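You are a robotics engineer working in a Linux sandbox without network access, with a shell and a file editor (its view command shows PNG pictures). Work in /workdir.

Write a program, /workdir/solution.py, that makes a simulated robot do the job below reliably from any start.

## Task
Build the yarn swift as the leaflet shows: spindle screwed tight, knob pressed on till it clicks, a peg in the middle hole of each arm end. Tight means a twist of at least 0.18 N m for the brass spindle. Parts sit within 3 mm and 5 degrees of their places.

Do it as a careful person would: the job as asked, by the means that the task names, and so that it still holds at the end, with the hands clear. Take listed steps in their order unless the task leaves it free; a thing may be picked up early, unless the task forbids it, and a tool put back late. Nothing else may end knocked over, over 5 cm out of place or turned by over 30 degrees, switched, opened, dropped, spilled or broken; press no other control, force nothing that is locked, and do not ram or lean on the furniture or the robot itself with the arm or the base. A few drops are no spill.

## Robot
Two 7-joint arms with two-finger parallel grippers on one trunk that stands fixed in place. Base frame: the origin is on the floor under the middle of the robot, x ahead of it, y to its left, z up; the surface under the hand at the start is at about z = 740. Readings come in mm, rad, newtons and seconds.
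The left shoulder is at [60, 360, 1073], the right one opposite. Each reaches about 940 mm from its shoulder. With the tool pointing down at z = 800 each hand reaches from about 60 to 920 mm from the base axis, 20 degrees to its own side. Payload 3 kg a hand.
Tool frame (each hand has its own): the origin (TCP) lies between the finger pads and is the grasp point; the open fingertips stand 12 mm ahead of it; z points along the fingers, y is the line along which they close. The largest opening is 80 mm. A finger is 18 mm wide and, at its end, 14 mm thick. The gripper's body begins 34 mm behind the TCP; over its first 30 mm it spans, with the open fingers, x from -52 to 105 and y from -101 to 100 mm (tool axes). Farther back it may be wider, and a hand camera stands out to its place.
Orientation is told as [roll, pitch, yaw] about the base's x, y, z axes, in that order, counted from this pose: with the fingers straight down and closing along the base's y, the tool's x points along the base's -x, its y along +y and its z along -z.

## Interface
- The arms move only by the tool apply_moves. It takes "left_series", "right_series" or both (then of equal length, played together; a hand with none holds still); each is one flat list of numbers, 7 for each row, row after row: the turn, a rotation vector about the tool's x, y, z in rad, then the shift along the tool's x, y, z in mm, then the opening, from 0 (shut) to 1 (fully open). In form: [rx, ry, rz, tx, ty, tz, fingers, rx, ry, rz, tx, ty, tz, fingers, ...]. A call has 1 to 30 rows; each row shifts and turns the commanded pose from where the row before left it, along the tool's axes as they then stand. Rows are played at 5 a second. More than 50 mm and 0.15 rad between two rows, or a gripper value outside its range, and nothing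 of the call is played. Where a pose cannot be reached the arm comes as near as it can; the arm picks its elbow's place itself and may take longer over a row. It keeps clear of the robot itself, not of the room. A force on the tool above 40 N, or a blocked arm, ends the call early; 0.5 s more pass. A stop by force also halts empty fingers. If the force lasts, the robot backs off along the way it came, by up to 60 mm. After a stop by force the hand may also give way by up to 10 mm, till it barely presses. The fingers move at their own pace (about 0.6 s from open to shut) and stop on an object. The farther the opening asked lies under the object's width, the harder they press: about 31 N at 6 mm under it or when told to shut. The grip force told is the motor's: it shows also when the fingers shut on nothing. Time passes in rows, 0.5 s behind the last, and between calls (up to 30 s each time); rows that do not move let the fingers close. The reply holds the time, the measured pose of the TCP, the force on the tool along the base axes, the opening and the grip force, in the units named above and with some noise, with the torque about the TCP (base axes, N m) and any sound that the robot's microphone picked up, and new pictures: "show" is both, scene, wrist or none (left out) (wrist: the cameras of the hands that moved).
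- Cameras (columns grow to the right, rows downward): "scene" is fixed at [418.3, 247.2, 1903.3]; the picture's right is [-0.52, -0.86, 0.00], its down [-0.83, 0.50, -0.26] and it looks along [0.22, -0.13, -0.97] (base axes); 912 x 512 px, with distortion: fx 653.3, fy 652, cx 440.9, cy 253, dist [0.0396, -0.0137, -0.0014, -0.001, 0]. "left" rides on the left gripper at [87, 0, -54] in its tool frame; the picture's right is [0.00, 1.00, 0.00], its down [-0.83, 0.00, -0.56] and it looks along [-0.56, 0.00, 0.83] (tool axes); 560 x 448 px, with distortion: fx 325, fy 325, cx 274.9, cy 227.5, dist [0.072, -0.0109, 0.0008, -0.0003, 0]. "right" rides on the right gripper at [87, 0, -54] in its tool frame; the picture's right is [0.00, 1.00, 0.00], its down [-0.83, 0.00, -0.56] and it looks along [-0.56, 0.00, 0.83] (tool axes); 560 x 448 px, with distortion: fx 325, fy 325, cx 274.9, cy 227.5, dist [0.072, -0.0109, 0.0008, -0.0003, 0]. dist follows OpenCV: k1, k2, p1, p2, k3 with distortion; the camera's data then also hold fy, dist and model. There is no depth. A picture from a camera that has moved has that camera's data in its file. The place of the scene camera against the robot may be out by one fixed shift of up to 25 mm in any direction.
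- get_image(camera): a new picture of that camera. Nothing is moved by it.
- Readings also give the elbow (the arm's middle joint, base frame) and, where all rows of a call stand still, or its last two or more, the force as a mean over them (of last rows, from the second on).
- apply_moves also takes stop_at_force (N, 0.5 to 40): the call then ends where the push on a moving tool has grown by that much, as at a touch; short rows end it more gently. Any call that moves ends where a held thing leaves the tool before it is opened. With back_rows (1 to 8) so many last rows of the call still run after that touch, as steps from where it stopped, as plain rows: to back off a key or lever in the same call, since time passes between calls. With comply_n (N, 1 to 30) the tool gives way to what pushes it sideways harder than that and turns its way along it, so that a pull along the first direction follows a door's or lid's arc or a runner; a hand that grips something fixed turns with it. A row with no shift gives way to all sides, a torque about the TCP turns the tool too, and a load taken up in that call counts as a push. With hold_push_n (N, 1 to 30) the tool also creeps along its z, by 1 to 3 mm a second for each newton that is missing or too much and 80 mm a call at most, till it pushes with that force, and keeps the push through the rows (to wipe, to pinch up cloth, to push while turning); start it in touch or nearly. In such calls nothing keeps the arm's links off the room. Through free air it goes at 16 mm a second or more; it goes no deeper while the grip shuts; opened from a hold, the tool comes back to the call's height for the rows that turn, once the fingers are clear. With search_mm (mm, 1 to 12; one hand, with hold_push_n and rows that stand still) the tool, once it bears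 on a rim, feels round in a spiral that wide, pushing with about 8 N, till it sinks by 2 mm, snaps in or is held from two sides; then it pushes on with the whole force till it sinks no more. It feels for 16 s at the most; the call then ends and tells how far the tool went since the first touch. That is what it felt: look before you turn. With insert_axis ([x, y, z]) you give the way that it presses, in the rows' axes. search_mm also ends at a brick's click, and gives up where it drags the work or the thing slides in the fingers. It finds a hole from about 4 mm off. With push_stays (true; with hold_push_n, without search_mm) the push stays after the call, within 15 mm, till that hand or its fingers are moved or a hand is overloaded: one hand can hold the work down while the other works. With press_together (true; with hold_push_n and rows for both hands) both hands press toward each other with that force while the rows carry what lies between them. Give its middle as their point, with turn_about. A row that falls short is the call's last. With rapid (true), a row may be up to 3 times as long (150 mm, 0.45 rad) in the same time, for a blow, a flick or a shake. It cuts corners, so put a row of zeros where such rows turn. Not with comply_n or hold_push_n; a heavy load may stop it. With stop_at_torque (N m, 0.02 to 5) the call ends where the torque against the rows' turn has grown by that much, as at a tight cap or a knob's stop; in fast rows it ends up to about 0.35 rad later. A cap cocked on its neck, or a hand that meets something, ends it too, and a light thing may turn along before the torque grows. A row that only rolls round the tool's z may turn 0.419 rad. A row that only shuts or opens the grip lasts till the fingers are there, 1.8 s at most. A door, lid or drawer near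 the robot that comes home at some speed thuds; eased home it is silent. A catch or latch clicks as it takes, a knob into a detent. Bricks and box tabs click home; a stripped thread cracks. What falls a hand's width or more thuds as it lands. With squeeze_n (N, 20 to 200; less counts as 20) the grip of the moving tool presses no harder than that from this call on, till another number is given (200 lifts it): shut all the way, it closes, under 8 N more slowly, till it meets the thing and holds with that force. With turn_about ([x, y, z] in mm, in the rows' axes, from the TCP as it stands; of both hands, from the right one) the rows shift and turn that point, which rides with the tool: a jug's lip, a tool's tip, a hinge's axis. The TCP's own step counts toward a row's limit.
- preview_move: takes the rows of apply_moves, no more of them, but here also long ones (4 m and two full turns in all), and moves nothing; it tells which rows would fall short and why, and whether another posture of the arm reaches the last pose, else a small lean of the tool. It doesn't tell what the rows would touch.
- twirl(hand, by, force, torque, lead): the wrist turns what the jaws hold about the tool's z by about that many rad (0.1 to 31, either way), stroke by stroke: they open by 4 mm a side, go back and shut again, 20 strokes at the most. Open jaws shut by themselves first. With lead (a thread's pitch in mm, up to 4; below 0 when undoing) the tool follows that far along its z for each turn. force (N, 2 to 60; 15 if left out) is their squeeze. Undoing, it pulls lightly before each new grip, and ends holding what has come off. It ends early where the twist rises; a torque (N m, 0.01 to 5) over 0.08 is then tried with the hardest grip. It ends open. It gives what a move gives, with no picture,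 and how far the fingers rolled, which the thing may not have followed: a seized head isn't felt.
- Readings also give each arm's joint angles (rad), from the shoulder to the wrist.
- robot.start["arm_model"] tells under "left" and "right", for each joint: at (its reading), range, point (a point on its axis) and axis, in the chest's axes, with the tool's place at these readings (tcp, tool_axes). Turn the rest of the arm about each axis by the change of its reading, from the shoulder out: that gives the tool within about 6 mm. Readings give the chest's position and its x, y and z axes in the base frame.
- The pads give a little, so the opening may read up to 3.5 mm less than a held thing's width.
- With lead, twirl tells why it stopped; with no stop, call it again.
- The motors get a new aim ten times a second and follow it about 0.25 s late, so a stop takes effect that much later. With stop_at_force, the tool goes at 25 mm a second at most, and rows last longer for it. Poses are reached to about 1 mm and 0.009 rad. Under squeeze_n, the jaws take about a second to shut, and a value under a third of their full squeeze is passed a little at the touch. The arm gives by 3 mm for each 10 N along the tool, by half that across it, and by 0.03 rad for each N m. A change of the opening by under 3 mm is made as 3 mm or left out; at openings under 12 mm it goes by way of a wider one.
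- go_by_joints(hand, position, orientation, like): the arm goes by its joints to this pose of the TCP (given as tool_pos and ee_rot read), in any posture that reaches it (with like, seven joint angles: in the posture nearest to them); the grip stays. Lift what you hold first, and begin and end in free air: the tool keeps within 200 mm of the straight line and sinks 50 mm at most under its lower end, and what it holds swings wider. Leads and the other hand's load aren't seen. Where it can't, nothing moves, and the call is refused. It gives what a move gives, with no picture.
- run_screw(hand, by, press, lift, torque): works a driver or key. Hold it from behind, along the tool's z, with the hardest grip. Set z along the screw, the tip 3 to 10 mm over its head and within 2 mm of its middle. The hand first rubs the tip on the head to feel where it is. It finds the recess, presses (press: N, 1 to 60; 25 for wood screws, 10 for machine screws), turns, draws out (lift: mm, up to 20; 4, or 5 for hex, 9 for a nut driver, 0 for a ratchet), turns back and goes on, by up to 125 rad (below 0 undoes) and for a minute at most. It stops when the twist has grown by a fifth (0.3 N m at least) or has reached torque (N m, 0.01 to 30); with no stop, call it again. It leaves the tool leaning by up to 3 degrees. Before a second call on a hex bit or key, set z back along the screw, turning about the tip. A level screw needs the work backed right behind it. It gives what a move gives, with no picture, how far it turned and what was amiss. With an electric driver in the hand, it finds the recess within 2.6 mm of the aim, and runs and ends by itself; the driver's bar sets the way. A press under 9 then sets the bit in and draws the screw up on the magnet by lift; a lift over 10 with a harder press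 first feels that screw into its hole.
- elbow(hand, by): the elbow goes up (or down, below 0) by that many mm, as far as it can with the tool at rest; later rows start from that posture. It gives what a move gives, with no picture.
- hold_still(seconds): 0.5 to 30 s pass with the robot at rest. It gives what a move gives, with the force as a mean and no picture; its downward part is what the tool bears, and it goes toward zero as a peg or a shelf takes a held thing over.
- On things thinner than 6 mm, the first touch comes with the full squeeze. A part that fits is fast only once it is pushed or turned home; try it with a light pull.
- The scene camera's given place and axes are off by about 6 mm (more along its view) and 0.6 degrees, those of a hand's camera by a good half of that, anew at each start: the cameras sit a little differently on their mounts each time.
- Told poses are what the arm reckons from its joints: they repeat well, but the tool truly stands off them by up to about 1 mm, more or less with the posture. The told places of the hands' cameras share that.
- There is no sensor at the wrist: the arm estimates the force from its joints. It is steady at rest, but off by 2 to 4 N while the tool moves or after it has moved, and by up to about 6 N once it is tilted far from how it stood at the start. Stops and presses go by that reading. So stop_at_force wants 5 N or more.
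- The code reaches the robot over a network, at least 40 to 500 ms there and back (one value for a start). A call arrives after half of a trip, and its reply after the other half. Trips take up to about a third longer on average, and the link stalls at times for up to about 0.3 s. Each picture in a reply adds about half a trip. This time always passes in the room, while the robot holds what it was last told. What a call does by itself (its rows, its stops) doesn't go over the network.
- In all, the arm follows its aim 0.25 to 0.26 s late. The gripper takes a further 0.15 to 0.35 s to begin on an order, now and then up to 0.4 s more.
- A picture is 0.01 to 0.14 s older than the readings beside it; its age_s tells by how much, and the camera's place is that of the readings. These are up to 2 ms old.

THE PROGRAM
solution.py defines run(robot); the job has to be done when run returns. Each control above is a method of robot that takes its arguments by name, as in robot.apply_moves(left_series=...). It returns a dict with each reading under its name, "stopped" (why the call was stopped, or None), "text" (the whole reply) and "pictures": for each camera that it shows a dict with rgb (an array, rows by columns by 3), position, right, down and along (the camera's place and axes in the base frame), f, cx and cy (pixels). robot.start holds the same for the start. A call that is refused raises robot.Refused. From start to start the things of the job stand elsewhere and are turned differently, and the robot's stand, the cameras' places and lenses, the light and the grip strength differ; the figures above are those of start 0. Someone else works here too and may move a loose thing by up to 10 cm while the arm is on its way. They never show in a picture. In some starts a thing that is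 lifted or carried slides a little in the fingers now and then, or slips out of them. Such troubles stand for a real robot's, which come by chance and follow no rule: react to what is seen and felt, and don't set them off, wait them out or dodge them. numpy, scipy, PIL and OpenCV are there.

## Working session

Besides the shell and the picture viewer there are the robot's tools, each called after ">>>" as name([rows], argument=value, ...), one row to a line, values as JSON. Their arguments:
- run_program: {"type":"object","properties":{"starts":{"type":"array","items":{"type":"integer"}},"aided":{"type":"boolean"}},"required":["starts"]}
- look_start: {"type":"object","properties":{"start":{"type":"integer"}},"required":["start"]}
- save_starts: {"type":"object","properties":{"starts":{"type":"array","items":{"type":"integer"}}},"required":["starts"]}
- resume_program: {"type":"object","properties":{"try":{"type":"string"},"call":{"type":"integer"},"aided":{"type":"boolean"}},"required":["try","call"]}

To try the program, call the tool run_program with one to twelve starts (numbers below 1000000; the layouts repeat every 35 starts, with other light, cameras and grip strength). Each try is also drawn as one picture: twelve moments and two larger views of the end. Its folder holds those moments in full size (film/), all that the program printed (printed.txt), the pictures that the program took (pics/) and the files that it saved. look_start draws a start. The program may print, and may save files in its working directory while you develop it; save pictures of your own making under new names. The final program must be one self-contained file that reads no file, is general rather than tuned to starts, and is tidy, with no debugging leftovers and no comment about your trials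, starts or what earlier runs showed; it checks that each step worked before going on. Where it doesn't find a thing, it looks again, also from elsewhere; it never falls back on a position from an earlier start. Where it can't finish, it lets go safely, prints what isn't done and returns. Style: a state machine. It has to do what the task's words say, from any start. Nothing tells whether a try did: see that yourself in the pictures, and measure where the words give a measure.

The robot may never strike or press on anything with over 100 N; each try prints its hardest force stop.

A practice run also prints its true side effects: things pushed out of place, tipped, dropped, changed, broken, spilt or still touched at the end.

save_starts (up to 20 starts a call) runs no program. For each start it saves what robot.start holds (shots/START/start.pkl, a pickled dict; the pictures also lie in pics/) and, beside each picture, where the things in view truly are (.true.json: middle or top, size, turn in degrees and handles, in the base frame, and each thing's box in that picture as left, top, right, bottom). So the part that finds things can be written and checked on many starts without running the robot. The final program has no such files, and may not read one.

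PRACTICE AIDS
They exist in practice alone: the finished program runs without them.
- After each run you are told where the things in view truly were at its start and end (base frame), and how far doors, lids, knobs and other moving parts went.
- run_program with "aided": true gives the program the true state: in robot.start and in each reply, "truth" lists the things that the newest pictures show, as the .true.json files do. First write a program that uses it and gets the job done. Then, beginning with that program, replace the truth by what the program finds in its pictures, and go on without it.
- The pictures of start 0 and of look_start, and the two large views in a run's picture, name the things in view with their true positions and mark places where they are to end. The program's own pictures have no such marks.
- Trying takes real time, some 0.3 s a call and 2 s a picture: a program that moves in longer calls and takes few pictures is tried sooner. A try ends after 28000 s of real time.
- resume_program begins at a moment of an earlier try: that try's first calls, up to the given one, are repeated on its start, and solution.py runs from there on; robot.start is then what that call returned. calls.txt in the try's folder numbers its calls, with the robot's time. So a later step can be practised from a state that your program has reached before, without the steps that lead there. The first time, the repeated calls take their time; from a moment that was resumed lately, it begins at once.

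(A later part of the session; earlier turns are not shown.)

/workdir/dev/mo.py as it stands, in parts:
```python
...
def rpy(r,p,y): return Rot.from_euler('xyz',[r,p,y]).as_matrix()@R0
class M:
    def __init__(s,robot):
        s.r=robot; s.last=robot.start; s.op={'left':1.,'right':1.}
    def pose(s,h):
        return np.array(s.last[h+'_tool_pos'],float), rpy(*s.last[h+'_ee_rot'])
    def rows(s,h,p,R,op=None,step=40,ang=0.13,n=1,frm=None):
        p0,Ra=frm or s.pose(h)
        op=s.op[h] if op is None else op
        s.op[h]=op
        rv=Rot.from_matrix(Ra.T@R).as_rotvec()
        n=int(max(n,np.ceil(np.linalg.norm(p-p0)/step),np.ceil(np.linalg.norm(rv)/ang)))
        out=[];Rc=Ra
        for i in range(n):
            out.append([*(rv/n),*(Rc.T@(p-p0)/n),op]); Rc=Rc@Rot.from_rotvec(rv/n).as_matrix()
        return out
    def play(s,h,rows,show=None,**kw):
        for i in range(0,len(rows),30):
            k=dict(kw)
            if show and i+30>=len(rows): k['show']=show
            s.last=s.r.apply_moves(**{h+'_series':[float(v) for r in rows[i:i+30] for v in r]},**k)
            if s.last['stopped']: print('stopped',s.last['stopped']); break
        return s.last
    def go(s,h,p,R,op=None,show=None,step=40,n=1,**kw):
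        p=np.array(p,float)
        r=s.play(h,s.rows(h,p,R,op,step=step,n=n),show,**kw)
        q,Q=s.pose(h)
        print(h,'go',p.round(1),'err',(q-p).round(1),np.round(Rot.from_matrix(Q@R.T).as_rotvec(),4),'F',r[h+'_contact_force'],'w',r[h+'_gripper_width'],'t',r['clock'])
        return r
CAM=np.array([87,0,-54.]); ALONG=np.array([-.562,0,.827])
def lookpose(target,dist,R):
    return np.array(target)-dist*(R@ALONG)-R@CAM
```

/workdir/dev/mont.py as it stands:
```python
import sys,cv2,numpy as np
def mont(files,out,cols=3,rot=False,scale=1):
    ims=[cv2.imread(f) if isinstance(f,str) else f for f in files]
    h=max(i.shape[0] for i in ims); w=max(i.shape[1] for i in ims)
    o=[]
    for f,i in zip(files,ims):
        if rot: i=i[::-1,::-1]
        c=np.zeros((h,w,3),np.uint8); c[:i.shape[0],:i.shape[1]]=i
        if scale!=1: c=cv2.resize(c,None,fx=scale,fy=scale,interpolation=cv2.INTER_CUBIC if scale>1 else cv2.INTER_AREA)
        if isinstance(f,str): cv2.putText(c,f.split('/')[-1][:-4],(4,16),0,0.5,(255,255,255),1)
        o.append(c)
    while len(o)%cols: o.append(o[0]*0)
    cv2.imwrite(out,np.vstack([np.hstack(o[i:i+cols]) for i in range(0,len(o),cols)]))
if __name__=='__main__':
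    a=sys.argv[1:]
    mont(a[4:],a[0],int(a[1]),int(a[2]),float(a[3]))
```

```bash
cd /workdir; cat dev/mo.py > solution.py; cat >> solution.py <<'E'
def run(robot):
    m=M(robot)
    log=[]
    def rec(tag):
        r=m.last; print(tag,r['clock'],r['right_tool_pos'],r['right_ee_rot'],r['right_contact_force'],r['right_moment'],r['right_gripper_width'],r['right_gripper_force'])
    m.go('left',[520,450,1000],rpy(0,0,0))
    m.go('right',[520,-280,900],rpy(0,0,0))
    for i in range(3):
        m.last=robot.hold_still(seconds=0.5); rec('still')
    for i in range(4):
        m.play('right',[[0,0,0,0,0,0,1]]); rec('zero')
    for i in range(6):
        m.play('right',[[0,0,0,0.3,0,0,1]]); rec('x.3')
    for i in range(6):
        m.play('right',[[0,0,0,0,0.5,0,1]]); rec('y.5')
    for i in range(6):
        m.play('right',[[0,0,0.003,0,0,0,1]]); rec('rz.003')
    for i in range(3):
        m.go('right',[520,-280,900],rpy(0,0,0))
    m.go('right',[520,-280,775],rpy(0,0,0),op=0)
    m.go('right',[520,-280,745],rpy(0,0,0),step=2,stop_at_force=6); print(m.last['text'])
    m.last=robot.hold_still(seconds=1); rec('touch')
    for i in range(6):
        m.play('right',[[0,0,0,0,0,-0.5,0]]); rec('up.5')
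    m.go('right',[520,-280,950],rpy(0,0,0),op=1)
    # calibration views on the lower foot
    T=[533,-94,755]
    for (ro,pi,ya,d) in [(0,0,0,260),(0,0.6,0,260),(0,0.3,0.8,280),(0,0.2,1.57,280),(0,0.3,-0.8,280),(0,0.2,-1.57,280),(0,0.6,0,170)]:
        R=rpy(ro,pi,ya)
        m.go('right',lookpose(T,d,R),R,show='wrist')
    m.go('right',[560,-200,980],rpy(0,0,0))
    T=[700,-70,790]
    for (ro,pi,ya,d) in [(0,0.3,0,300),(0,0,0.9,280),(0,0,-0.9,280)]:
        R=rpy(ro,pi,ya)
        m.go('right',lookpose(T,d,R),R,show='wrist')
    m.go('right',[560,-400,980],rpy(0,0,0))
    T=[660,-403,752]
    for (ro,pi,ya,d) in [(0,0,0,150),(0,0,1.2,150),(0,-0.5,0,150)]:
        R=rpy(ro,pi,ya)
        m.go('right',lookpose(T,d,R),R,show='wrist')
    m.go('right',[500,-400,980],rpy(0,0,0))
    T=[720,450,755]
    for (ro,pi,ya,d) in [(0,0,0,300),(0,0.5,0,300),(0,0.3,0.8,280),(0,0.2,1.57,240),(0,0.3,-0.8,280),(0,0.1,-1.57,240)]:
        R=rpy(ro,pi,ya)
        m.go('left',lookpose(T,d,R),R,show='wrist')
    T=[707,217,755]
    for (ro,pi,ya,d) in [(0,0.1,-1.3,200),(0,0.3,0,260),(0,0.1,1.57,200)]:
        R=rpy(ro,pi,ya)
        m.go('left',lookpose(T,d,R),R,show='wrist')
    m.go('left',[560,250,1000],rpy(0,0,0))
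    # each hand seen by the other
    m.go('right',[560,-130,1000],rpy(0,0,0))
    R=rpy(0,-0.9,-1.57)
    m.go('left',lookpose([540,-130,1060],330,R),R,show='both')
    m.go('right',[560,-130,1000],rpy(0,0,1.57))
    m.go('left',lookpose([540,-130,1060],380,R),R,show='both')
E
```

```text
(no output)
```

>>> run_program(starts=[0])

```text
start 0: the program ran to its end; ended at 145 s after 70 calls; force stops 0; side effects: none; picture: runs/005_start0/film.png
truly, at the start (base frame, mm): 
truly, at the end (base frame, mm): 
ght go [ 560. -200.  980.] err [-0.9 -0.2  0. ] [-0.003  0.     0.   ] F [2.3, 0.9, -0.6] w 80.2 t 76.6
right go [679.4 -70.  999.5] err [ 0.1  0.4 -0.9] [-0.0038 -0.002  -0.0008] F [1.1, 0.7, 0.1] w 80.2 t 78.7
right go [ 656.3 -125.1  967.6] err [ 0.2 -0.3  0.6] [ 0.005  -0.0001  0.009 ] F [0.2, 1.3, -0.1] w 80.2 t 81.5
right go [656.3 -14.9 967.6] err [ 0.9 -0.   0. ] [ 0.0016  0.0012 -0.009 ] F [-0.4, 1.0, 1.3] w 80.2 t 85.5
right go [ 560. -400.  980.] err [ 2.   0.7 -0.1] [-0.002  0.003  0.005] F [0.4, 2.0, -0.7] w 80.2 t 89.3
right go [ 662.7 -403.   822. ] err [-0.2 -1.   1.1] [ 0.004 -0.002 -0.004] F [1.7, 0.4, -0.3] w 80.2 t 92.0
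right go [ 661.  -400.5  822. ] err [ 0.2  0.2 -0.6] [-0.0065  0.0025  0.01  ] F [1.0, -0.1, 1.0] w 80.2 t 95.2
right go [ 628.8 -403.   814.8] err [-0.6  0.1  0.5] [ 0.0034 -0.008  -0.0121] F [2.2, 0.5, -1.0] w 80.2 t 98.5
right go [ 500. -400.  980.] err [ 0.7 -0.2  0. ] [0.002 0.003 0.009] F [0.4, 1.0, -0.7] w 80.2 t 101.3
left go [638.4 450.  949.1] err [ 0.  -0.4  0.4] [ 0.     0.003 -0.002] F [-0.7, 1.5, -1.1] w 80.2 t 103.0
left go [741.4 450.  964.5] err [ 0.6  0.8 -0.6] [ 0.    -0.001  0.001] F [-0.8, -1.3, -1.9] w 80.2 t 105.4
left go [709.7 439.4 945.4] err [-0.3 -0.7  0.2] [ 0.    -0.     0.005] F [0.1, 1.3, -0.7] w 80.2 t 107.9
left go [720.  431.8 906.1] err [-0.5  1.7  0.7] [-0.003  -0.0029  0.0026] F [-0.3, 0.3, 0.2] w 80.2 t 110.2
left go [709.7 460.6 945.4] err [ 0.9 -2.  -0.5] [ 0.0014  0.0014 -0.01  ] F [-0.6, 0.2, -1.8] w 80.2 t 115.2
left go [720.  483.2 903.5] err [0.5 0.1 0.6] [ 0.003  -0.002   0.0018] F [-0.4, -0.9, -1.6] w 80.2 t 117.7
left go [703.2 230.6 868.4] err [-0.7  1.7 -0.5] [ 0.0035  0.0061 -0.0005] F [-0.7, -0.1, -1.5] w 80.2 t 120.3
left go [698.1 217.  926.3] err [ 0.4 -0.7  1. ] [-0.0038 -0.007   0.0032] F [0.4, 0.4, -1.9] w 80.2 t 123.7
left go [707.  202.8 868.4] err [-0.6  0.1 -0.8] [-0.001   0.005  -0.0035] F [0.3, 0.3, -1.3] w 80.2 t 127.5
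left go [ 560.  250. 1000.] err [-0.5  0.  -0.1] [-0.002 -0.005 -0.004] F [0.6, 0.2, -0.7] w 80.2 t 131.3
right go [ 560. -130. 1000.] err [ 2.1 -1.5 -1.7] [-0.002  0.003  0.002] F [-0.2, 0.6, 0.7] w 80.2 t 134.4
left go [ 539.8  102.7 1119. ] err [ 0.4 -0.7 -0.3] [ 0.001  -0.0019  0.0033] F [-3.0, 1.7, -1.4] w 80.2 t 138.2
right go [ 560. -130. 1000.] err [-0.5  0.9 -0.2] [ 0.     0.002 -0.004] F [1.1, 1.6, -0.1] w 80.2 t 142.8
left go [ 539.8  152.5 1122.6] err [-0.3  0.3  0.5] [-0.001  -0.0012 -0.0004] F [-0.3, -0.7, -1.8] w 80.2 t 144.3
```

```bash
cd /workdir; head -72 runs/005_start0/printed.txt | cut -c1-170 | grep -v -e elbow -e joint -e chest -e ^left_; ls runs/005_start0/pics/*.png | xargs -n1 basename | tr '\n' ' '; python3 dev/mont.py /tmp/a.png 2 1 1.5 $(ls runs/005_start0/pics/*left.png | tail -2)
```

```text
left go [ 520.  450. 1000.] err [-0.4  0.2  0.4] [-0.002 -0.002 -0.002] F [0.9, -0.7, -1.5] w 80.2 t 1.8
right go [ 520. -280.  900.] err [ 0.2 -0.3 -0.2] [0. 0. 0.] F [0.7, 0.4, 0.2] w 80.2 t 3.4
still 4.9 [520.4, -280.1, 899.8] [-0.002, 0.0, 0.0] [1.6, 0.0, 0.5] [0.02, 0.07, 0.08] 80.2 0.1
still 6.4 [520.4, -280.1, 899.8] [-0.002, 0.0, 0.0] [1.7, 0.0, 0.5] [0.03, 0.06, 0.07] 80.2 0.0
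still 7.8 [520.4, -280.1, 899.8] [-0.002, 0.0, 0.0] [1.7, 0.0, 0.5] [0.03, 0.07, 0.07] 80.2 0.0
zero 8.9 [520.4, -280.1, 899.8] [-0.002, 0.0, 0.0] [1.7, 0.0, 0.5] [0.04, 0.05, 0.08] 80.2 0.0
zero 10.0 [520.4, -280.1, 899.8] [-0.002, 0.0, 0.0] [1.6, -0.1, 0.5] [0.03, 0.05, 0.04] 80.2 0.0
zero 11.2 [520.4, -280.1, 899.8] [-0.002, 0.0, 0.0] [1.7, -0.1, 0.5] [0.01, 0.05, 0.06] 80.2 0.1
zero 12.3 [520.4, -280.1, 899.8] [-0.002, 0.0, 0.0] [1.6, -0.1, 0.5] [0.04, 0.04, 0.09] 80.2 0.0
x.3 13.4 [520.4, -280.1, 899.8] [-0.002, 0.0, 0.0] [1.7, -0.1, 0.5] [0.03, 0.05, 0.07] 80.2 0.1
x.3 14.6 [519.6, -279.6, 900.1] [-0.002, 0.0, 0.0] [2.5, 0.1, 0.8] [-0.03, 0.17, 0.07] 80.2 0.0
x.3 15.7 [519.6, -279.7, 899.9] [-0.002, 0.0, 0.0] [2.5, 0.1, 0.8] [-0.02, 0.17, 0.07] 80.2 0.1
x.3 16.8 [519.6, -279.7, 900.0] [-0.002, 0.0, 0.0] [2.5, 0.1, 0.8] [-0.01, 0.18, 0.06] 80.2 0.1
x.3 18.0 [519.6, -279.7, 900.0] [-0.002, 0.0, 0.0] [2.6, 0.1, 0.8] [-0.04, 0.17, 0.06] 80.2 0.1
x.3 19.1 [518.3, -279.9, 899.9] [-0.002, 0.0, 0.0] [1.7, 0.0, 1.4] [0.07, 0.1, 0.08] 80.2 0.0
y.5 20.4 [518.7, -279.0, 900.0] [-0.002, 0.0, 0.0] [1.0, 0.0, 0.6] [0.0, -0.05, 0.1] 80.2 0.1
y.5 21.5 [518.8, -279.0, 900.1] [-0.002, 0.0, 0.0] [1.0, 0.0, 0.6] [0.0, -0.05, 0.05] 80.2 0.1
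y.5 22.9 [518.8, -279.0, 900.0] [-0.002, 0.0, 0.0] [1.0, 0.0, 0.6] [0.0, -0.05, 0.1] 80.2 0.0
y.5 24.1 [518.3, -277.6, 900.1] [-0.002, 0.0, 0.0] [0.3, -1.5, 0.6] [0.17, -0.11, 0.17] 80.2 0.1
y.5 25.2 [518.4, -277.7, 900.1] [-0.002, 0.0, 0.0] [0.3, -1.5, 0.6] [0.18, -0.1, 0.16] 80.2 0.1
y.5 26.3 [518.6, -276.6, 900.2] [-0.002, 0.0, 0.0] [0.8, -1.3, 1.7] [0.15, -0.08, 0.15] 80.2 0.1
rz.003 27.4 [518.7, -276.7, 900.2] [-0.002, 0.0, 0.0] [0.8, -1.3, 1.6] [0.14, -0.08, 0.14] 80.2 0.1
rz.003 28.6 [518.6, -276.7, 900.2] [-0.002, 0.0, -0.009] [0.1, -0.4, 1.1] [0.06, -0.15, 0.12] 80.2 0.1
rz.003 29.8 [518.6, -276.7, 900.2] [-0.002, 0.0, -0.009] [0.1, -0.5, 1.0] [0.06, -0.11, 0.1] 80.2 0.0
rz.003 30.9 [518.6, -276.7, 900.2] [-0.002, 0.0, -0.009] [0.1, -0.5, 1.1] [0.07, -0.11, 0.07] 80.2 0.0
rz.003 32.0 [518.6, -276.7, 900.2] [-0.002, 0.0, -0.018] [0.7, -0.6, 1.2] [0.07, 0.0, 0.08] 80.2 0.1
rz.003 33.1 [518.6, -276.7, 900.2] [-0.002, 0.0, -0.018] [0.7, -0.6, 1.1] [0.08, -0.01, 0.09] 80.2 0.1
right go [ 520. -280.  900.] err [-0.3 -0.1  0. ] [-0.002 -0.     0.002] F [1.2, -0.1, -0.2] w 80.2 t 34.3
right go [ 520. -280.  900.] err [-0.4  0.1  0. ] [-0.002 -0.     0.002] F [1.2, -0.1, -0.2] w 80.2 t 35.5
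right go [ 520. -280.  900.] err [1.1 0.  0.1] [ 0.007 -0.005  0.   ] F [1.6, 0.0, -1.6] w 80.2 t 36.6
right go [ 520. -280.  775.] err [-0.9  0.1  0. ] [0.    0.007 0.   ] F [2.1, 2.0, 1.7] w 0.0 t 38.4
stopped stopped in row 14 (right hand): the force on the tool changed by as much as was asked; the commanded pose now lies on the row's line, as far along as the tool got
right go [ 520. -280.  745.] err [0.1 0.2 7. ] [-0.005  0.     0.   ] F [1.5, 0.5, 1.2] w 0.0 t 42.1
clock: 42.1
right_tool_pos: [520.1, -279.8, 752.0]
right_ee_rot: [-0.005, 0.0, 0.0]
right_contact_force: [1.5, 0.5, 1.2]
right_moment: [-0.08, 0.06, 0.12]
right_gripper_width: 0.0
right_gripper_force: 22.2
stopped in row 14 (right hand): the force on the tool changed by as much as was asked; the commanded pose now lies on the row's line, as far along as the tool got
touch 44.0 [520.1, -279.7, 752.0] [-0.005, -0.002, 0.0] [1.5, 0.5, 1.3] [-0.08, 0.05, 0.11] 0.0 22.2
up.5 45.0 [520.1, -279.7, 752.0] [-0.005, -0.002, 0.0] [1.4, 0.5, 1.3] [-0.1, 0.05, 0.11] 0.0 22.3
up.5 46.2 [520.2, -279.7, 752.8] [-0.005, -0.002, 0.0] [0.6, -0.1, 1.3] [0.0, -0.02, 0.06] 0.0 22.4
up.5 47.4 [520.2, -279.6, 752.8] [-0.005, -0.002, 0.0] [0.5, -0.1, 1.3] [-0.01, -0.04, 0.05] 0.0 22.9
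up.5 48.6 [520.3, -279.5, 754.2] [-0.005, -0.002, 0.0] [0.5, 0.4, 1.5] [-0.08, -0.01, 0.02] 0.0 22.5
up.5 49.7 [520.2, -279.5, 754.1] [-0.005, -0.002, 0.0] [0.5, 0.4, 1.6] [-0.03, 0.0, 0.05] 0.0 22.7
up.5 50.8 [520.3, -279.6, 755.1] [-0.005, -0.002, 0.0] [0.0, 0.4, 1.1] [-0.06, -0.05, -0.06] 0.0 23.2
right go [ 520. -280.  950.] err [-0.3 -1.4 -0.9] [ 0.005 -0.002  0.   ] F [1.7, 2.2, 0.2] w 80.2 t 52.8
right go [473.9 -94.  916. ] err [1.  0.  0.4] [-0.002  0.    -0.005] F [1.5, 0.5, 0.5] w 80.2 t 55.5
right go [575.1 -94.  921.3] err [-0.9  0.4  0.7] [0.0016 0.006  0.0009] F [1.4, 0.4, 1.7] w 80.2 t 58.4
right go [ 522.7 -104.6  945.4] err [ 0.3 -0.5 -0.7] [-0.0025 -0.0069  0.0011] F [-0.4, -1.9, 0.8] w 80.2 t 60.9
right go [ 533.  -127.7  943. ] err [0.1 0.1 0.2] [0.003  0.002  0.0026] F [0.2, -1.0, 0.8] w 80.2 t 63.2
right go [522.7 -83.4 945.4] err [ 0.4  0.  -0.2] [-0.0012  0.0041 -0.0078] F [-0.7, 0.2, 0.0] w 80.2 t 68.2
right go [533.  -60.3 943. ] err [-0.1  0.1  0.4] [-0.001  -0.002  -0.0014] F [1.1, 0.4, 0.6] w 80.2 t 70.5
right go [574.8 -94.  831.3] err [0.2 0.6 0.4] [0.0025 0.001  0.0053] F [0.8, -0.8, 2.1] w 80.2 t 74.3
right go [ 560. -200.  980.] err [-0.9 -0.2  0. ] [-0.003  0.     0.   ] F [2.3, 0.9, -0.6] w 80.2 t 76.6
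right go [679.4 -70.  999.5] err [ 0.1  0.4 -0.9] [-0.0038 -0.002  -0.0008] F [1.1, 0.7, 0.1] w 80.2 t 78.7
right go [ 656.3 -125.1  967.6] err [ 0.2 -0.3  0.6] [ 0.005  -0.0001  0.009 ] F [0.2, 1.3, -0.1] w 80.2 t 81.5
000_left.png 000_right.png 000_scene.png 050_right.png 051_right.png 053_right.png 054_right.png 055_right.png 057_right.png 058_right.png 061_right.png 062_right.png 064_right.png 067_right.png 068_right.png 070_right.png 073_left.png 074_left.png 075_left.png 077_left.png 078_left.png 080_left.png 081_left.png 082_left.png 084_left.png 088_left.png 088_scene.png 090_left.png 090_scene.png 
```

View /tmp/a.png

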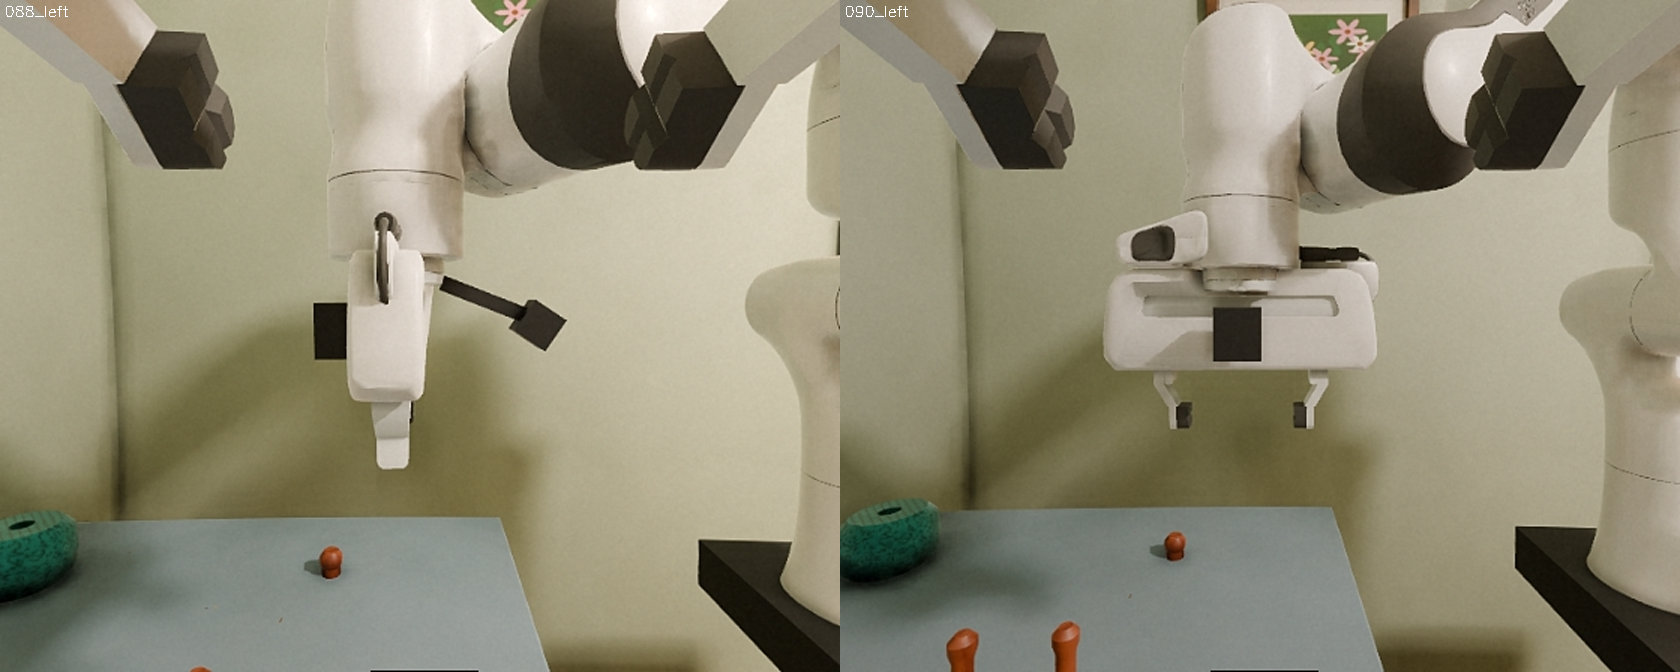

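```bash
cd /workdir; python3 - <<'E'
import re
s=open('dev/mo.py').read()
s=s.replace("s.op={'left':1.,'right':1.}","s.op={'left':1.,'right':1.}; s.cmd={h:s.pose(h) for h in s.op}")
s=s.replace("p0,Ra=frm or s.pose(h)","p0,Ra=frm or s.cmd[h]")
s=s.replace("        q,Q=s.pose(h)\n","        q,Q=s.pose(h)\n        s.cmd[h]=(q,Q) if r['stopped'] or np.linalg.norm(q-p)>8 else (p,R)\n")
open('dev/mo.py','w').write(s)
E
cat dev/mo.py > solution.py; cat >> solution.py <<'E'
def run(robot):
    m=M(robot)
    D=rpy(0,0,0)
    def rec(tag,h='right'):
        r=m.last; print(tag,r['clock'],r[h+'_tool_pos'],r[h+'_ee_rot'],r[h+'_contact_force'],r[h+'_moment'],r[h+'_gripper_width'],r[h+'_gripper_force'])
    m.go('left',[520,300,1000],D)
    m.go('right',[645,-39,950],D,op=0.55)
    for d in (0,0.5,2,5):
        try:
            m.last=robot.go_by_joints(hand='right',position=[645+d,-39,950],orientation=[0,0,0],like=m.last['right_joint angles']); rec('gbj')
        except robot.Refused as e: print('refused',e)
    print(m.last['text'][-300:])
    m.cmd['right']=(np.array([650.,-39,950]),D)
    m.go('right',[645,-39,870],D,show='wrist')
    m.go('right',[645,-39,838],D,step=10)
    m.go('right',[645,-39,838],D,op=0,n=3,show='wrist'); rec('grip')
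    for z in (841,846,852,860): m.go('right',[645,-39,z],D)
    m.go('right',[645,-39,940],D,show='wrist')
    m.go('right',[560,-60,1050],D)
    R=rpy(0,-0.97,-1.57)
    m.go('left',lookpose([560,-60,1000],190,R),R,show='wrist')
    m.go('left',lookpose([560,-60,955],130,R),R,show='wrist')
    m.go('left',[520,300,1000],D)
    m.go('right',[645,-39,940],D)
    m.go('right',[645,-39,865],D,show='wrist')
    m.go('right',[645,-39,830],D,step=3,stop_at_force=8); rec('back')
    m.go('right',m.cmd['right'][0],D,op=0.6,n=3)
    m.go('right',[645,-39,950],D)
    m.go('right',[660,-403,900],D)
    m.go('right',[660,-403,790],D,show='wrist')
    m.go('right',[660,-403,760],D,step=10)
    m.go('right',[660,-403,760],D,op=0,n=3,show='wrist'); rec('grip')
    m.go('right',[660,-403,950],D)
    m.go('right',[560,-60,1050],rpy(0,0,1.57))
    m.go('left',lookpose([560,-60,1045],130,R),R,show='wrist')
    m.go('right',[560,-60,1050],rpy(0,-1.2,1.57))
    m.go('left',lookpose([560,-60,1050],140,R),R,show='wrist')
    m.go('left',[520,300,1000],D)
    m.go('right',[660,-403,900],D)
    m.go('right',[660,-403,761],D)
    m.go('right',[660,-403,761],D,op=0.7,n=3)
    m.go('right',[560,-300,1000],D)
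    R2=rpy(0,0,0.26)
    p=np.array([707.6,216.7,0])-35*np.array([np.cos(.26),np.sin(.26),0])*-1
    m.go('left',p+[0,0,830],R2,op=0.75)
    m.go('left',p+[0,0,756],R2,step=10)
    m.go('left',p+[0,0,756],R2,op=0,n=3,show='wrist'); rec('grip','left')
    m.go('left',p+[0,0,900],R2,show='wrist')
    m.go('left',[595,60,1050],D)
    R3=rpy(0,-0.97,1.57)
    m.go('right',lookpose([560,60,1045],150,R3),R3,show='wrist')
    m.go('right',[560,-300,1000],D)
    m.go('left',p+[0,0,900],R2)
    m.go('left',p+[0,0,757],R2)
    m.go('left',p+[0,0,757],R2,op=0.75,n=3)
    m.go('left',p+[0,0,900],R2)
    p=np.array([787+35,503.8,0])
    m.go('left',p+[0,0,830],D,op=0.7)
    m.go('left',p+[0,0,755],D,step=10)
    m.go('left',p+[0,0,755],D,op=0,n=3,show='wrist'); rec('grip','left')
    m.go('left',p+[0,0,900],D,show='wrist')
    m.go('left',[595,60,1050],D)
    m.go('right',lookpose([560,60,1045],150,R3),R3,show='wrist')
    m.go('left',[595,60,1050],rpy(-1.0,0,0))
    m.go('right',lookpose([560,60,1050],220,R3),R3,show='wrist')
    m.go('right',[560,-300,1000],D)
    m.go('left',p+[0,0,900],D)
    m.go('left',p+[0,0,756],D)
    m.go('left',p+[0,0,756],D,op=0.7,n=3)
    m.go('left',p+[0,0,900],D)
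E
```

```text
(no output)
```

>>> run_program(starts=[0])

```text
start 0: the program ran to its end; ended at 140 s after 61 calls; force stops 3, the hardest at 43 N; side effects: none; picture: runs/006_start0/film.png
truly, at the start (base frame, mm): 
truly, at the end (base frame, mm): lower foot middle [534.0, -93.0, 750.0], turned 105.0 degrees; upper foot middle [712.0, 217.0, 750.0], turned 15.0 degrees; swift arm middle [721.0, 424.0, 749.0], turned -2.0 degrees; swift arm middle [787.0, 504.0, 749.0], turned 0.0 degrees; yarn peg middle [646.0, -39.0, 798.0], turned -86.0 degrees; yarn peg middle [686.0, -107.0, 798.0], turned -86.0 degrees; yarn peg middle [716.0, -35.0, 798.0], turned -86.0 degrees; yarn peg middle [756.0, -103.0, 798.0], turned -86.0 degrees; brass spindle middle [844.0, -85.0, 756.0], turned -5.0 degrees; top knob middle [687.0, -482.0, 754.0], turned 70.0 degrees; peg block middle [724.0, -69.0, 752.0], turned -86.0 degrees
row 14 (left hand): the force on the tool passed its limit at 40 N (the readings are from after the stop) (hand on the other arm); the commanded pose is now the measured one
right go [ 560.     3.7 1086.8] err [  2.3 -27.7  -9.3] [-0.0498  0.0562 -0.1195] F [0.9, 2.6, -0.2] w 55.9 t 93.9
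right go [ 560. -300. 1000.] err [ 2.4 -0.3  1.9] [-0.01  -0.005  0.007] F [2.5, -0.3, 0.0] w 55.9 t 97.8
left go [741.4 225.7 900. ] err [2.2 2.2 0.7] [-0.0176 -0.0078  0.002 ] F [-1.1, 0.2, -0.3] w 39.9 t 100.2
left go [741.4 225.7 757. ] err [ 3.8 -0.2  1.4] [-0.0154 -0.0082 -0.    ] F [0.4, 0.9, -0.7] w 39.9 t 101.8
left go [741.4 225.7 757. ] err [3.  0.2 0.4] [-0.0144 -0.008   0.005 ] F [-0.2, 0.9, -1.3] w 59.7 t 103.6
left go [741.4 225.7 900. ] err [1.3 2.3 0.1] [-0.0144 -0.008   0.005 ] F [-0.2, -0.4, -1.5] w 59.7 t 105.3
left go [822.  503.8 830. ] err [ 1.1  1.1 -3. ] [-0.019 -0.005  0.004] F [0.1, 1.1, -1.1] w 55.9 t 107.9
left go [822.  503.8 755. ] err [ 2.4  0.4 -2.3] [-0.016  -0.0051  0.007 ] F [-0.7, 0.0, 0.0] w 55.9 t 110.5
left go [822.  503.8 755. ] err [ 1.8  1.  -2.7] [-0.012 -0.004  0.004] F [-1.2, 1.6, 1.8] w 31.9 t 112.6
grip 112.6 [823.8, 504.8, 752.3] [-0.012, -0.004, 0.004] [-1.2, 1.6, 1.8] [0.16, -0.24, 0.05] 31.9 30.9
left go [822.  503.8 900. ] err [ 0.1  2.6 -4.5] [-0.016 -0.004  0.002] F [-0.5, 0.9, -2.1] w 31.9 t 114.7
left go [ 595.   60. 1050.] err [2.9 4.2 0.9] [-0.014 -0.007  0.005] F [-0.9, 0.6, -2.3] w 31.9 t 118.6
stopped stopped in row 14 (left hand): the force on the tool passed its limit at 40 N (the readings are from after the stop); the commanded pose is now the measured one
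right go [ 560.     3.7 1086.8] err [  1.2 -23.5  -8.3] [-0.0589  0.0446 -0.0911] F [0.8, 2.5, -0.3] w 55.9 t 122.4
left go [ 595.   60. 1050.] err [5.6 8.1 2.7] [-0.027  -0.0071  0.0109] F [0.6, 1.0, -1.4] w 31.9 t 125.1
right go [ 559.9  -66.2 1092.1] err [-0.8  0.   1. ] [-0.007  -0.004  -0.0028] F [2.0, 4.1, 1.4] w 55.9 t 126.5
right go [ 560. -300. 1000.] err [-0.1 -1.3  2. ] [-0.007  0.    -0.005] F [1.5, 1.3, 0.2] w 55.9 t 130.4
left go [822.  503.8 900. ] err [ 1.3 -0.5  1.2] [ 0.004 -0.005 -0.005] F [-0.6, -1.2, -2.7] w 31.9 t 133.9
left go [822.  503.8 756. ] err [ 1.4 -0.3  0.1] [ 0.002 -0.005 -0.003] F [-0.3, 0.4, -2.5] w 31.9 t 135.8
left go [822.  503.8 756. ] err [ 1.4 -0.5  0.4] [ 0.002 -0.005 -0.003] F [-0.4, 0.6, -1.2] w 55.9 t 137.7
left go [822.  503.8 900. ] err [ 0.5 -0.6 -0.4] [ 0.002 -0.005 -0.005] F [-0.2, 1.5, -1.4] w 55.9 t 139.4
```

```bash
cd /workdir; head -58 runs/006_start0/printed.txt | cut -c1-190 | grep -v -e elbow -e joint -e chest -e ^left_;  python3 dev/mont.py /tmp/a.png 4 1 0.9 $(ls runs/006_start0/pics/*t.png | tail -n +3)
```

```text
left go [ 520.  300. 1000.] err [-0.7  0.5 -0.1] [-0.    -0.002 -0.002] F [1.0, -0.5, -1.1] w 80.2 t 1.4
right go [645. -39. 950.] err [ 0.5  0.5 -0.1] [-0.003  0.002 -0.002] F [0.9, 2.4, 0.1] w 44.1 t 3.7
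gbj 5.0 [645.2, -38.9, 949.7] [-0.002, 0.0, 0.0] [0.9, 2.6, 0.8] [-0.29, 0.03, 0.08] 44.1 0.1
gbj 6.2 [645.2, -38.9, 949.6] [-0.002, 0.0, 0.0] [0.8, 2.6, 0.8] [-0.27, 0.03, 0.08] 44.1 0.0
gbj 7.4 [647.1, -38.7, 949.6] [-0.002, 0.0, 0.0] [0.1, 0.8, 0.7] [-0.17, 0.03, -0.06] 44.1 0.1
gbj 8.6 [650.0, -39.0, 950.1] [-0.002, 0.0, 0.0] [3.4, 0.5, 0.4] [-0.11, 0.32, -0.05] 44.1 0.1
5, 0.4]
right_moment: [-0.11, 0.32, -0.05]
right_gripper_width: 44.1
right_gripper_force: 0.1
right go [645. -39. 870.] err [-0.5 -0.1  0. ] [-0.002  0.     0.   ] F [0.3, 0.3, -0.1] w 44.1 t 10.2
right go [645. -39. 838.] err [ 0.2 -0.2 -0.1] [-0.002 -0.002 -0.   ] F [-0.3, 0.1, 1.3] w 44.1 t 12.1
right go [645. -39. 838.] err [ 0.  -0.4 -0.1] [-0.002  0.     0.   ] F [-0.2, 0.1, 1.2] w 18.2 t 14.1
grip 14.1 [645.0, -39.4, 837.9] [-0.002, 0.0, 0.0] [-0.2, 0.1, 1.2] [-0.06, -0.16, -0.02] 18.2 31.2
right go [645. -39. 841.] err [-0.1 -0.6 -0.1] [-0.002  0.     0.   ] F [1.3, -0.9, 1.5] w 18.2 t 15.5
right go [645. -39. 846.] err [-0.1 -0.3 -0.2] [-0.002  0.     0.   ] F [0.9, -0.3, 0.7] w 18.2 t 16.6
right go [645. -39. 852.] err [-0.1 -0.5 -0.4] [-0.002  0.     0.   ] F [1.5, 0.8, 1.3] w 18.2 t 17.7
right go [645. -39. 860.] err [-0.2 -0.6 -0.6] [-0.002  0.     0.   ] F [0.7, -1.8, 1.8] w 18.2 t 18.9
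right go [645. -39. 940.] err [ 0.   0.2 -0.4] [-0.002  0.     0.   ] F [0.0, 0.4, -0.7] w 18.2 t 20.3
right go [ 560.  -60. 1050.] err [-0.3 -0.1 -0.7] [-0.002  0.     0.   ] F [0.0, 1.3, 1.3] w 18.2 t 22.4
left go [ 559.9   36.3 1042. ] err [ 0.6 -0.2  0.1] [-0.002  0.    -0.004] F [-0.1, 1.9, -0.8] w 80.2 t 26.1
stopped stopped in row 2 (left hand): the force on the tool passed its limit at 43 N (the readings are from after the stop) (hand on the other arm); the commanded pose is now the measured on
left go [560.  -23.7 996.7] err [ 6.6 39.1 27.3] [-0.048  -0.0051  0.0135] F [0.5, -0.2, -0.5] w 80.2 t 27.7
left go [ 520.  300. 1000.] err [0.  2.5 5. ] [ 0.016 -0.005  0.002] F [-0.1, 0.3, -0.7] w 80.2 t 31.9
right go [645. -39. 940.] err [  2.  -19.  -11.3] [-0.0119  0.0161 -0.0159] F [0.2, 0.8, 1.1] w 18.2 t 33.7
right go [645. -39. 865.] err [ 0.5  0.1 -0.4] [-0.002 -0.003 -0.   ] F [2.6, 0.8, 2.8] w 18.2 t 35.0
stopped stopped in row 12 (right hand): the force on the tool changed by as much as was asked; the commanded pose now lies on the row's line, as far along as the tool got
right go [645. -39. 830.] err [0.4 0.4 8. ] [ 0.    -0.002  0.   ] F [2.0, 1.6, 0.0] w 18.2 t 38.6
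back 38.6 [645.4, -38.6, 838.0] [0.0, -0.002, 0.0] [2.0, 1.6, 0.0] [-0.21, 0.16, 0.1] 18.2 30.9
right go [645.4 -38.6 838. ] err [0. 0. 0.] [ 0.    -0.002  0.   ] F [2.1, 1.6, -0.3] w 48.3 t 40.5
right go [645. -39. 950.] err [-0.6 -0.5 -0.3] [-0.    -0.002 -0.002] F [-0.3, 0.1, -0.8] w 48.3 t 42.1
right go [ 660. -403.  900.] err [ 0.9  0.  -0.8] [0.004 0.    0.002] F [2.0, 1.3, 0.9] w 48.3 t 45.0
right go [ 660. -403.  790.] err [ 1.1  0.  -0.4] [0.002 0.    0.   ] F [1.2, 0.4, -0.3] w 48.3 t 46.8
right go [ 660. -403.  760.] err [ 0.8 -0.2 -0.5] [0.002 0.    0.   ] F [0.6, 0.2, 2.2] w 48.3 t 48.5
right go [ 660. -403.  760.] err [ 0.7 -0.2 -0.5] [0.002 0.    0.   ] F [0.7, 0.2, 2.2] w 0.0 t 50.6
grip 50.6 [660.7, -403.2, 759.5] [0.002, 0.0, 0.0] [0.7, 0.2, 2.2] [-0.1, -0.03, -0.01] 0.0 24.1
right go [ 660. -403.  950.] err [ 0.8 -0.5 -0.9] [ 0.    -0.002  0.   ] F [1.5, 1.4, -0.1] w 0.0 t 52.7
right go [ 560.  -60. 1050.] err [-0.5 -1.2 -1. ] [-0.005  0.     0.001] F [1.1, 0.4, 0.5] w 0.0 t 56.3
left go [ 560.   -23.7 1086.7] err [-0.7  0.6  0.5] [ 0.019  -0.0081  0.0015] F [-0.6, 1.0, 0.3] w 80.2 t 60.0
right go [ 560.  -60. 1050.] err [-0.7 -0.1 -0.3] [ 0.001  -0.0025  0.0025] F [-0.3, -0.1, 0.1] w 0.0 t 63.1
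left go [ 560.   -13.7 1091.8] err [-0.7  0.7  0. ] [ 0.017  -0.0057  0.0052] F [0.1, 0.4, -1.6] w 80.2 t 64.2
left go [ 520.  300. 1000.] err [-0.4  2.1  5.1] [ 0.016 -0.002  0.005] F [-1.0, -0.1, -0.9] w 80.2 t 68.3
right go [ 660. -403.  900.] err [0.3 0.1 0.1] [-0.     0.002  0.003] F [2.0, -0.1, 0.1] w 0.0 t 72.2
right go [ 660. -403.  761.] err [ 1.1 -0.7 -0.7] [0.002 0.002 0.007] F [0.2, 0.2, 1.0] w 0.0 t 74.0
right go [ 660. -403.  761.] err [ 0.9 -0.4 -0.8] [0.002 0.002 0.007] F [1.0, 0.6, 0.8] w 55.9 t 76.2
right go [ 560. -300. 1000.] err [-0.3 -0.7 -1.9] [ 0.    -0.002  0.005] F [1.4, -1.0, -0.5] w 55.9 t 78.6
left go [741.4 225.7 830. ] err [0.2 5.2 5.1] [ 0.0148 -0.0012  0.001 ] F [-0.6, 0.6, -1.8] w 60.0 t 81.1
left go [741.4 225.7 756. ] err [1.2 5.9 5.6] [ 0.0131 -0.0027  0.    ] F [-0.8, 1.0, -1.6] w 60.0 t 83.6
left go [741.4 225.7 756. ] err [0.8 0.7 3.3] [ 0.0059 -0.0026  0.002 ] F [-0.3, 2.8, 5.3] w 39.9 t 85.7
grip 85.7 [742.2, 226.4, 759.3] [0.005, -0.004, 0.262] [-0.3, 2.8, 5.3] [0.17, 0.17, 0.16] 39.9 31.3
left go [741.4 225.7 900. ] err [-0.8 -0.7 -0.3] [ 0.0035 -0.0053  0.    ] F [-0.1, 0.6, -3.3] w 39.9 t 87.6
left go [ 595.   60. 1050.] err [-1.2 -0.3 -0.7] [0.007 0.    0.005] F [-0.1, -0.4, -3.2] w 39.9 t 90.1
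stopped stopped in row 14 (left hand): the force on the tool passed its limit at 40 N (the readings are from after the stop) (hand on the other arm); the commanded pose is now the measured o
right go [ 560.     3.7 1086.8] err [  2.3 -27.7  -9.3] [-0.0498  0.0562 -0.1195] F [0.9, 2.6, -0.2] w 55.9 t 93.9
```

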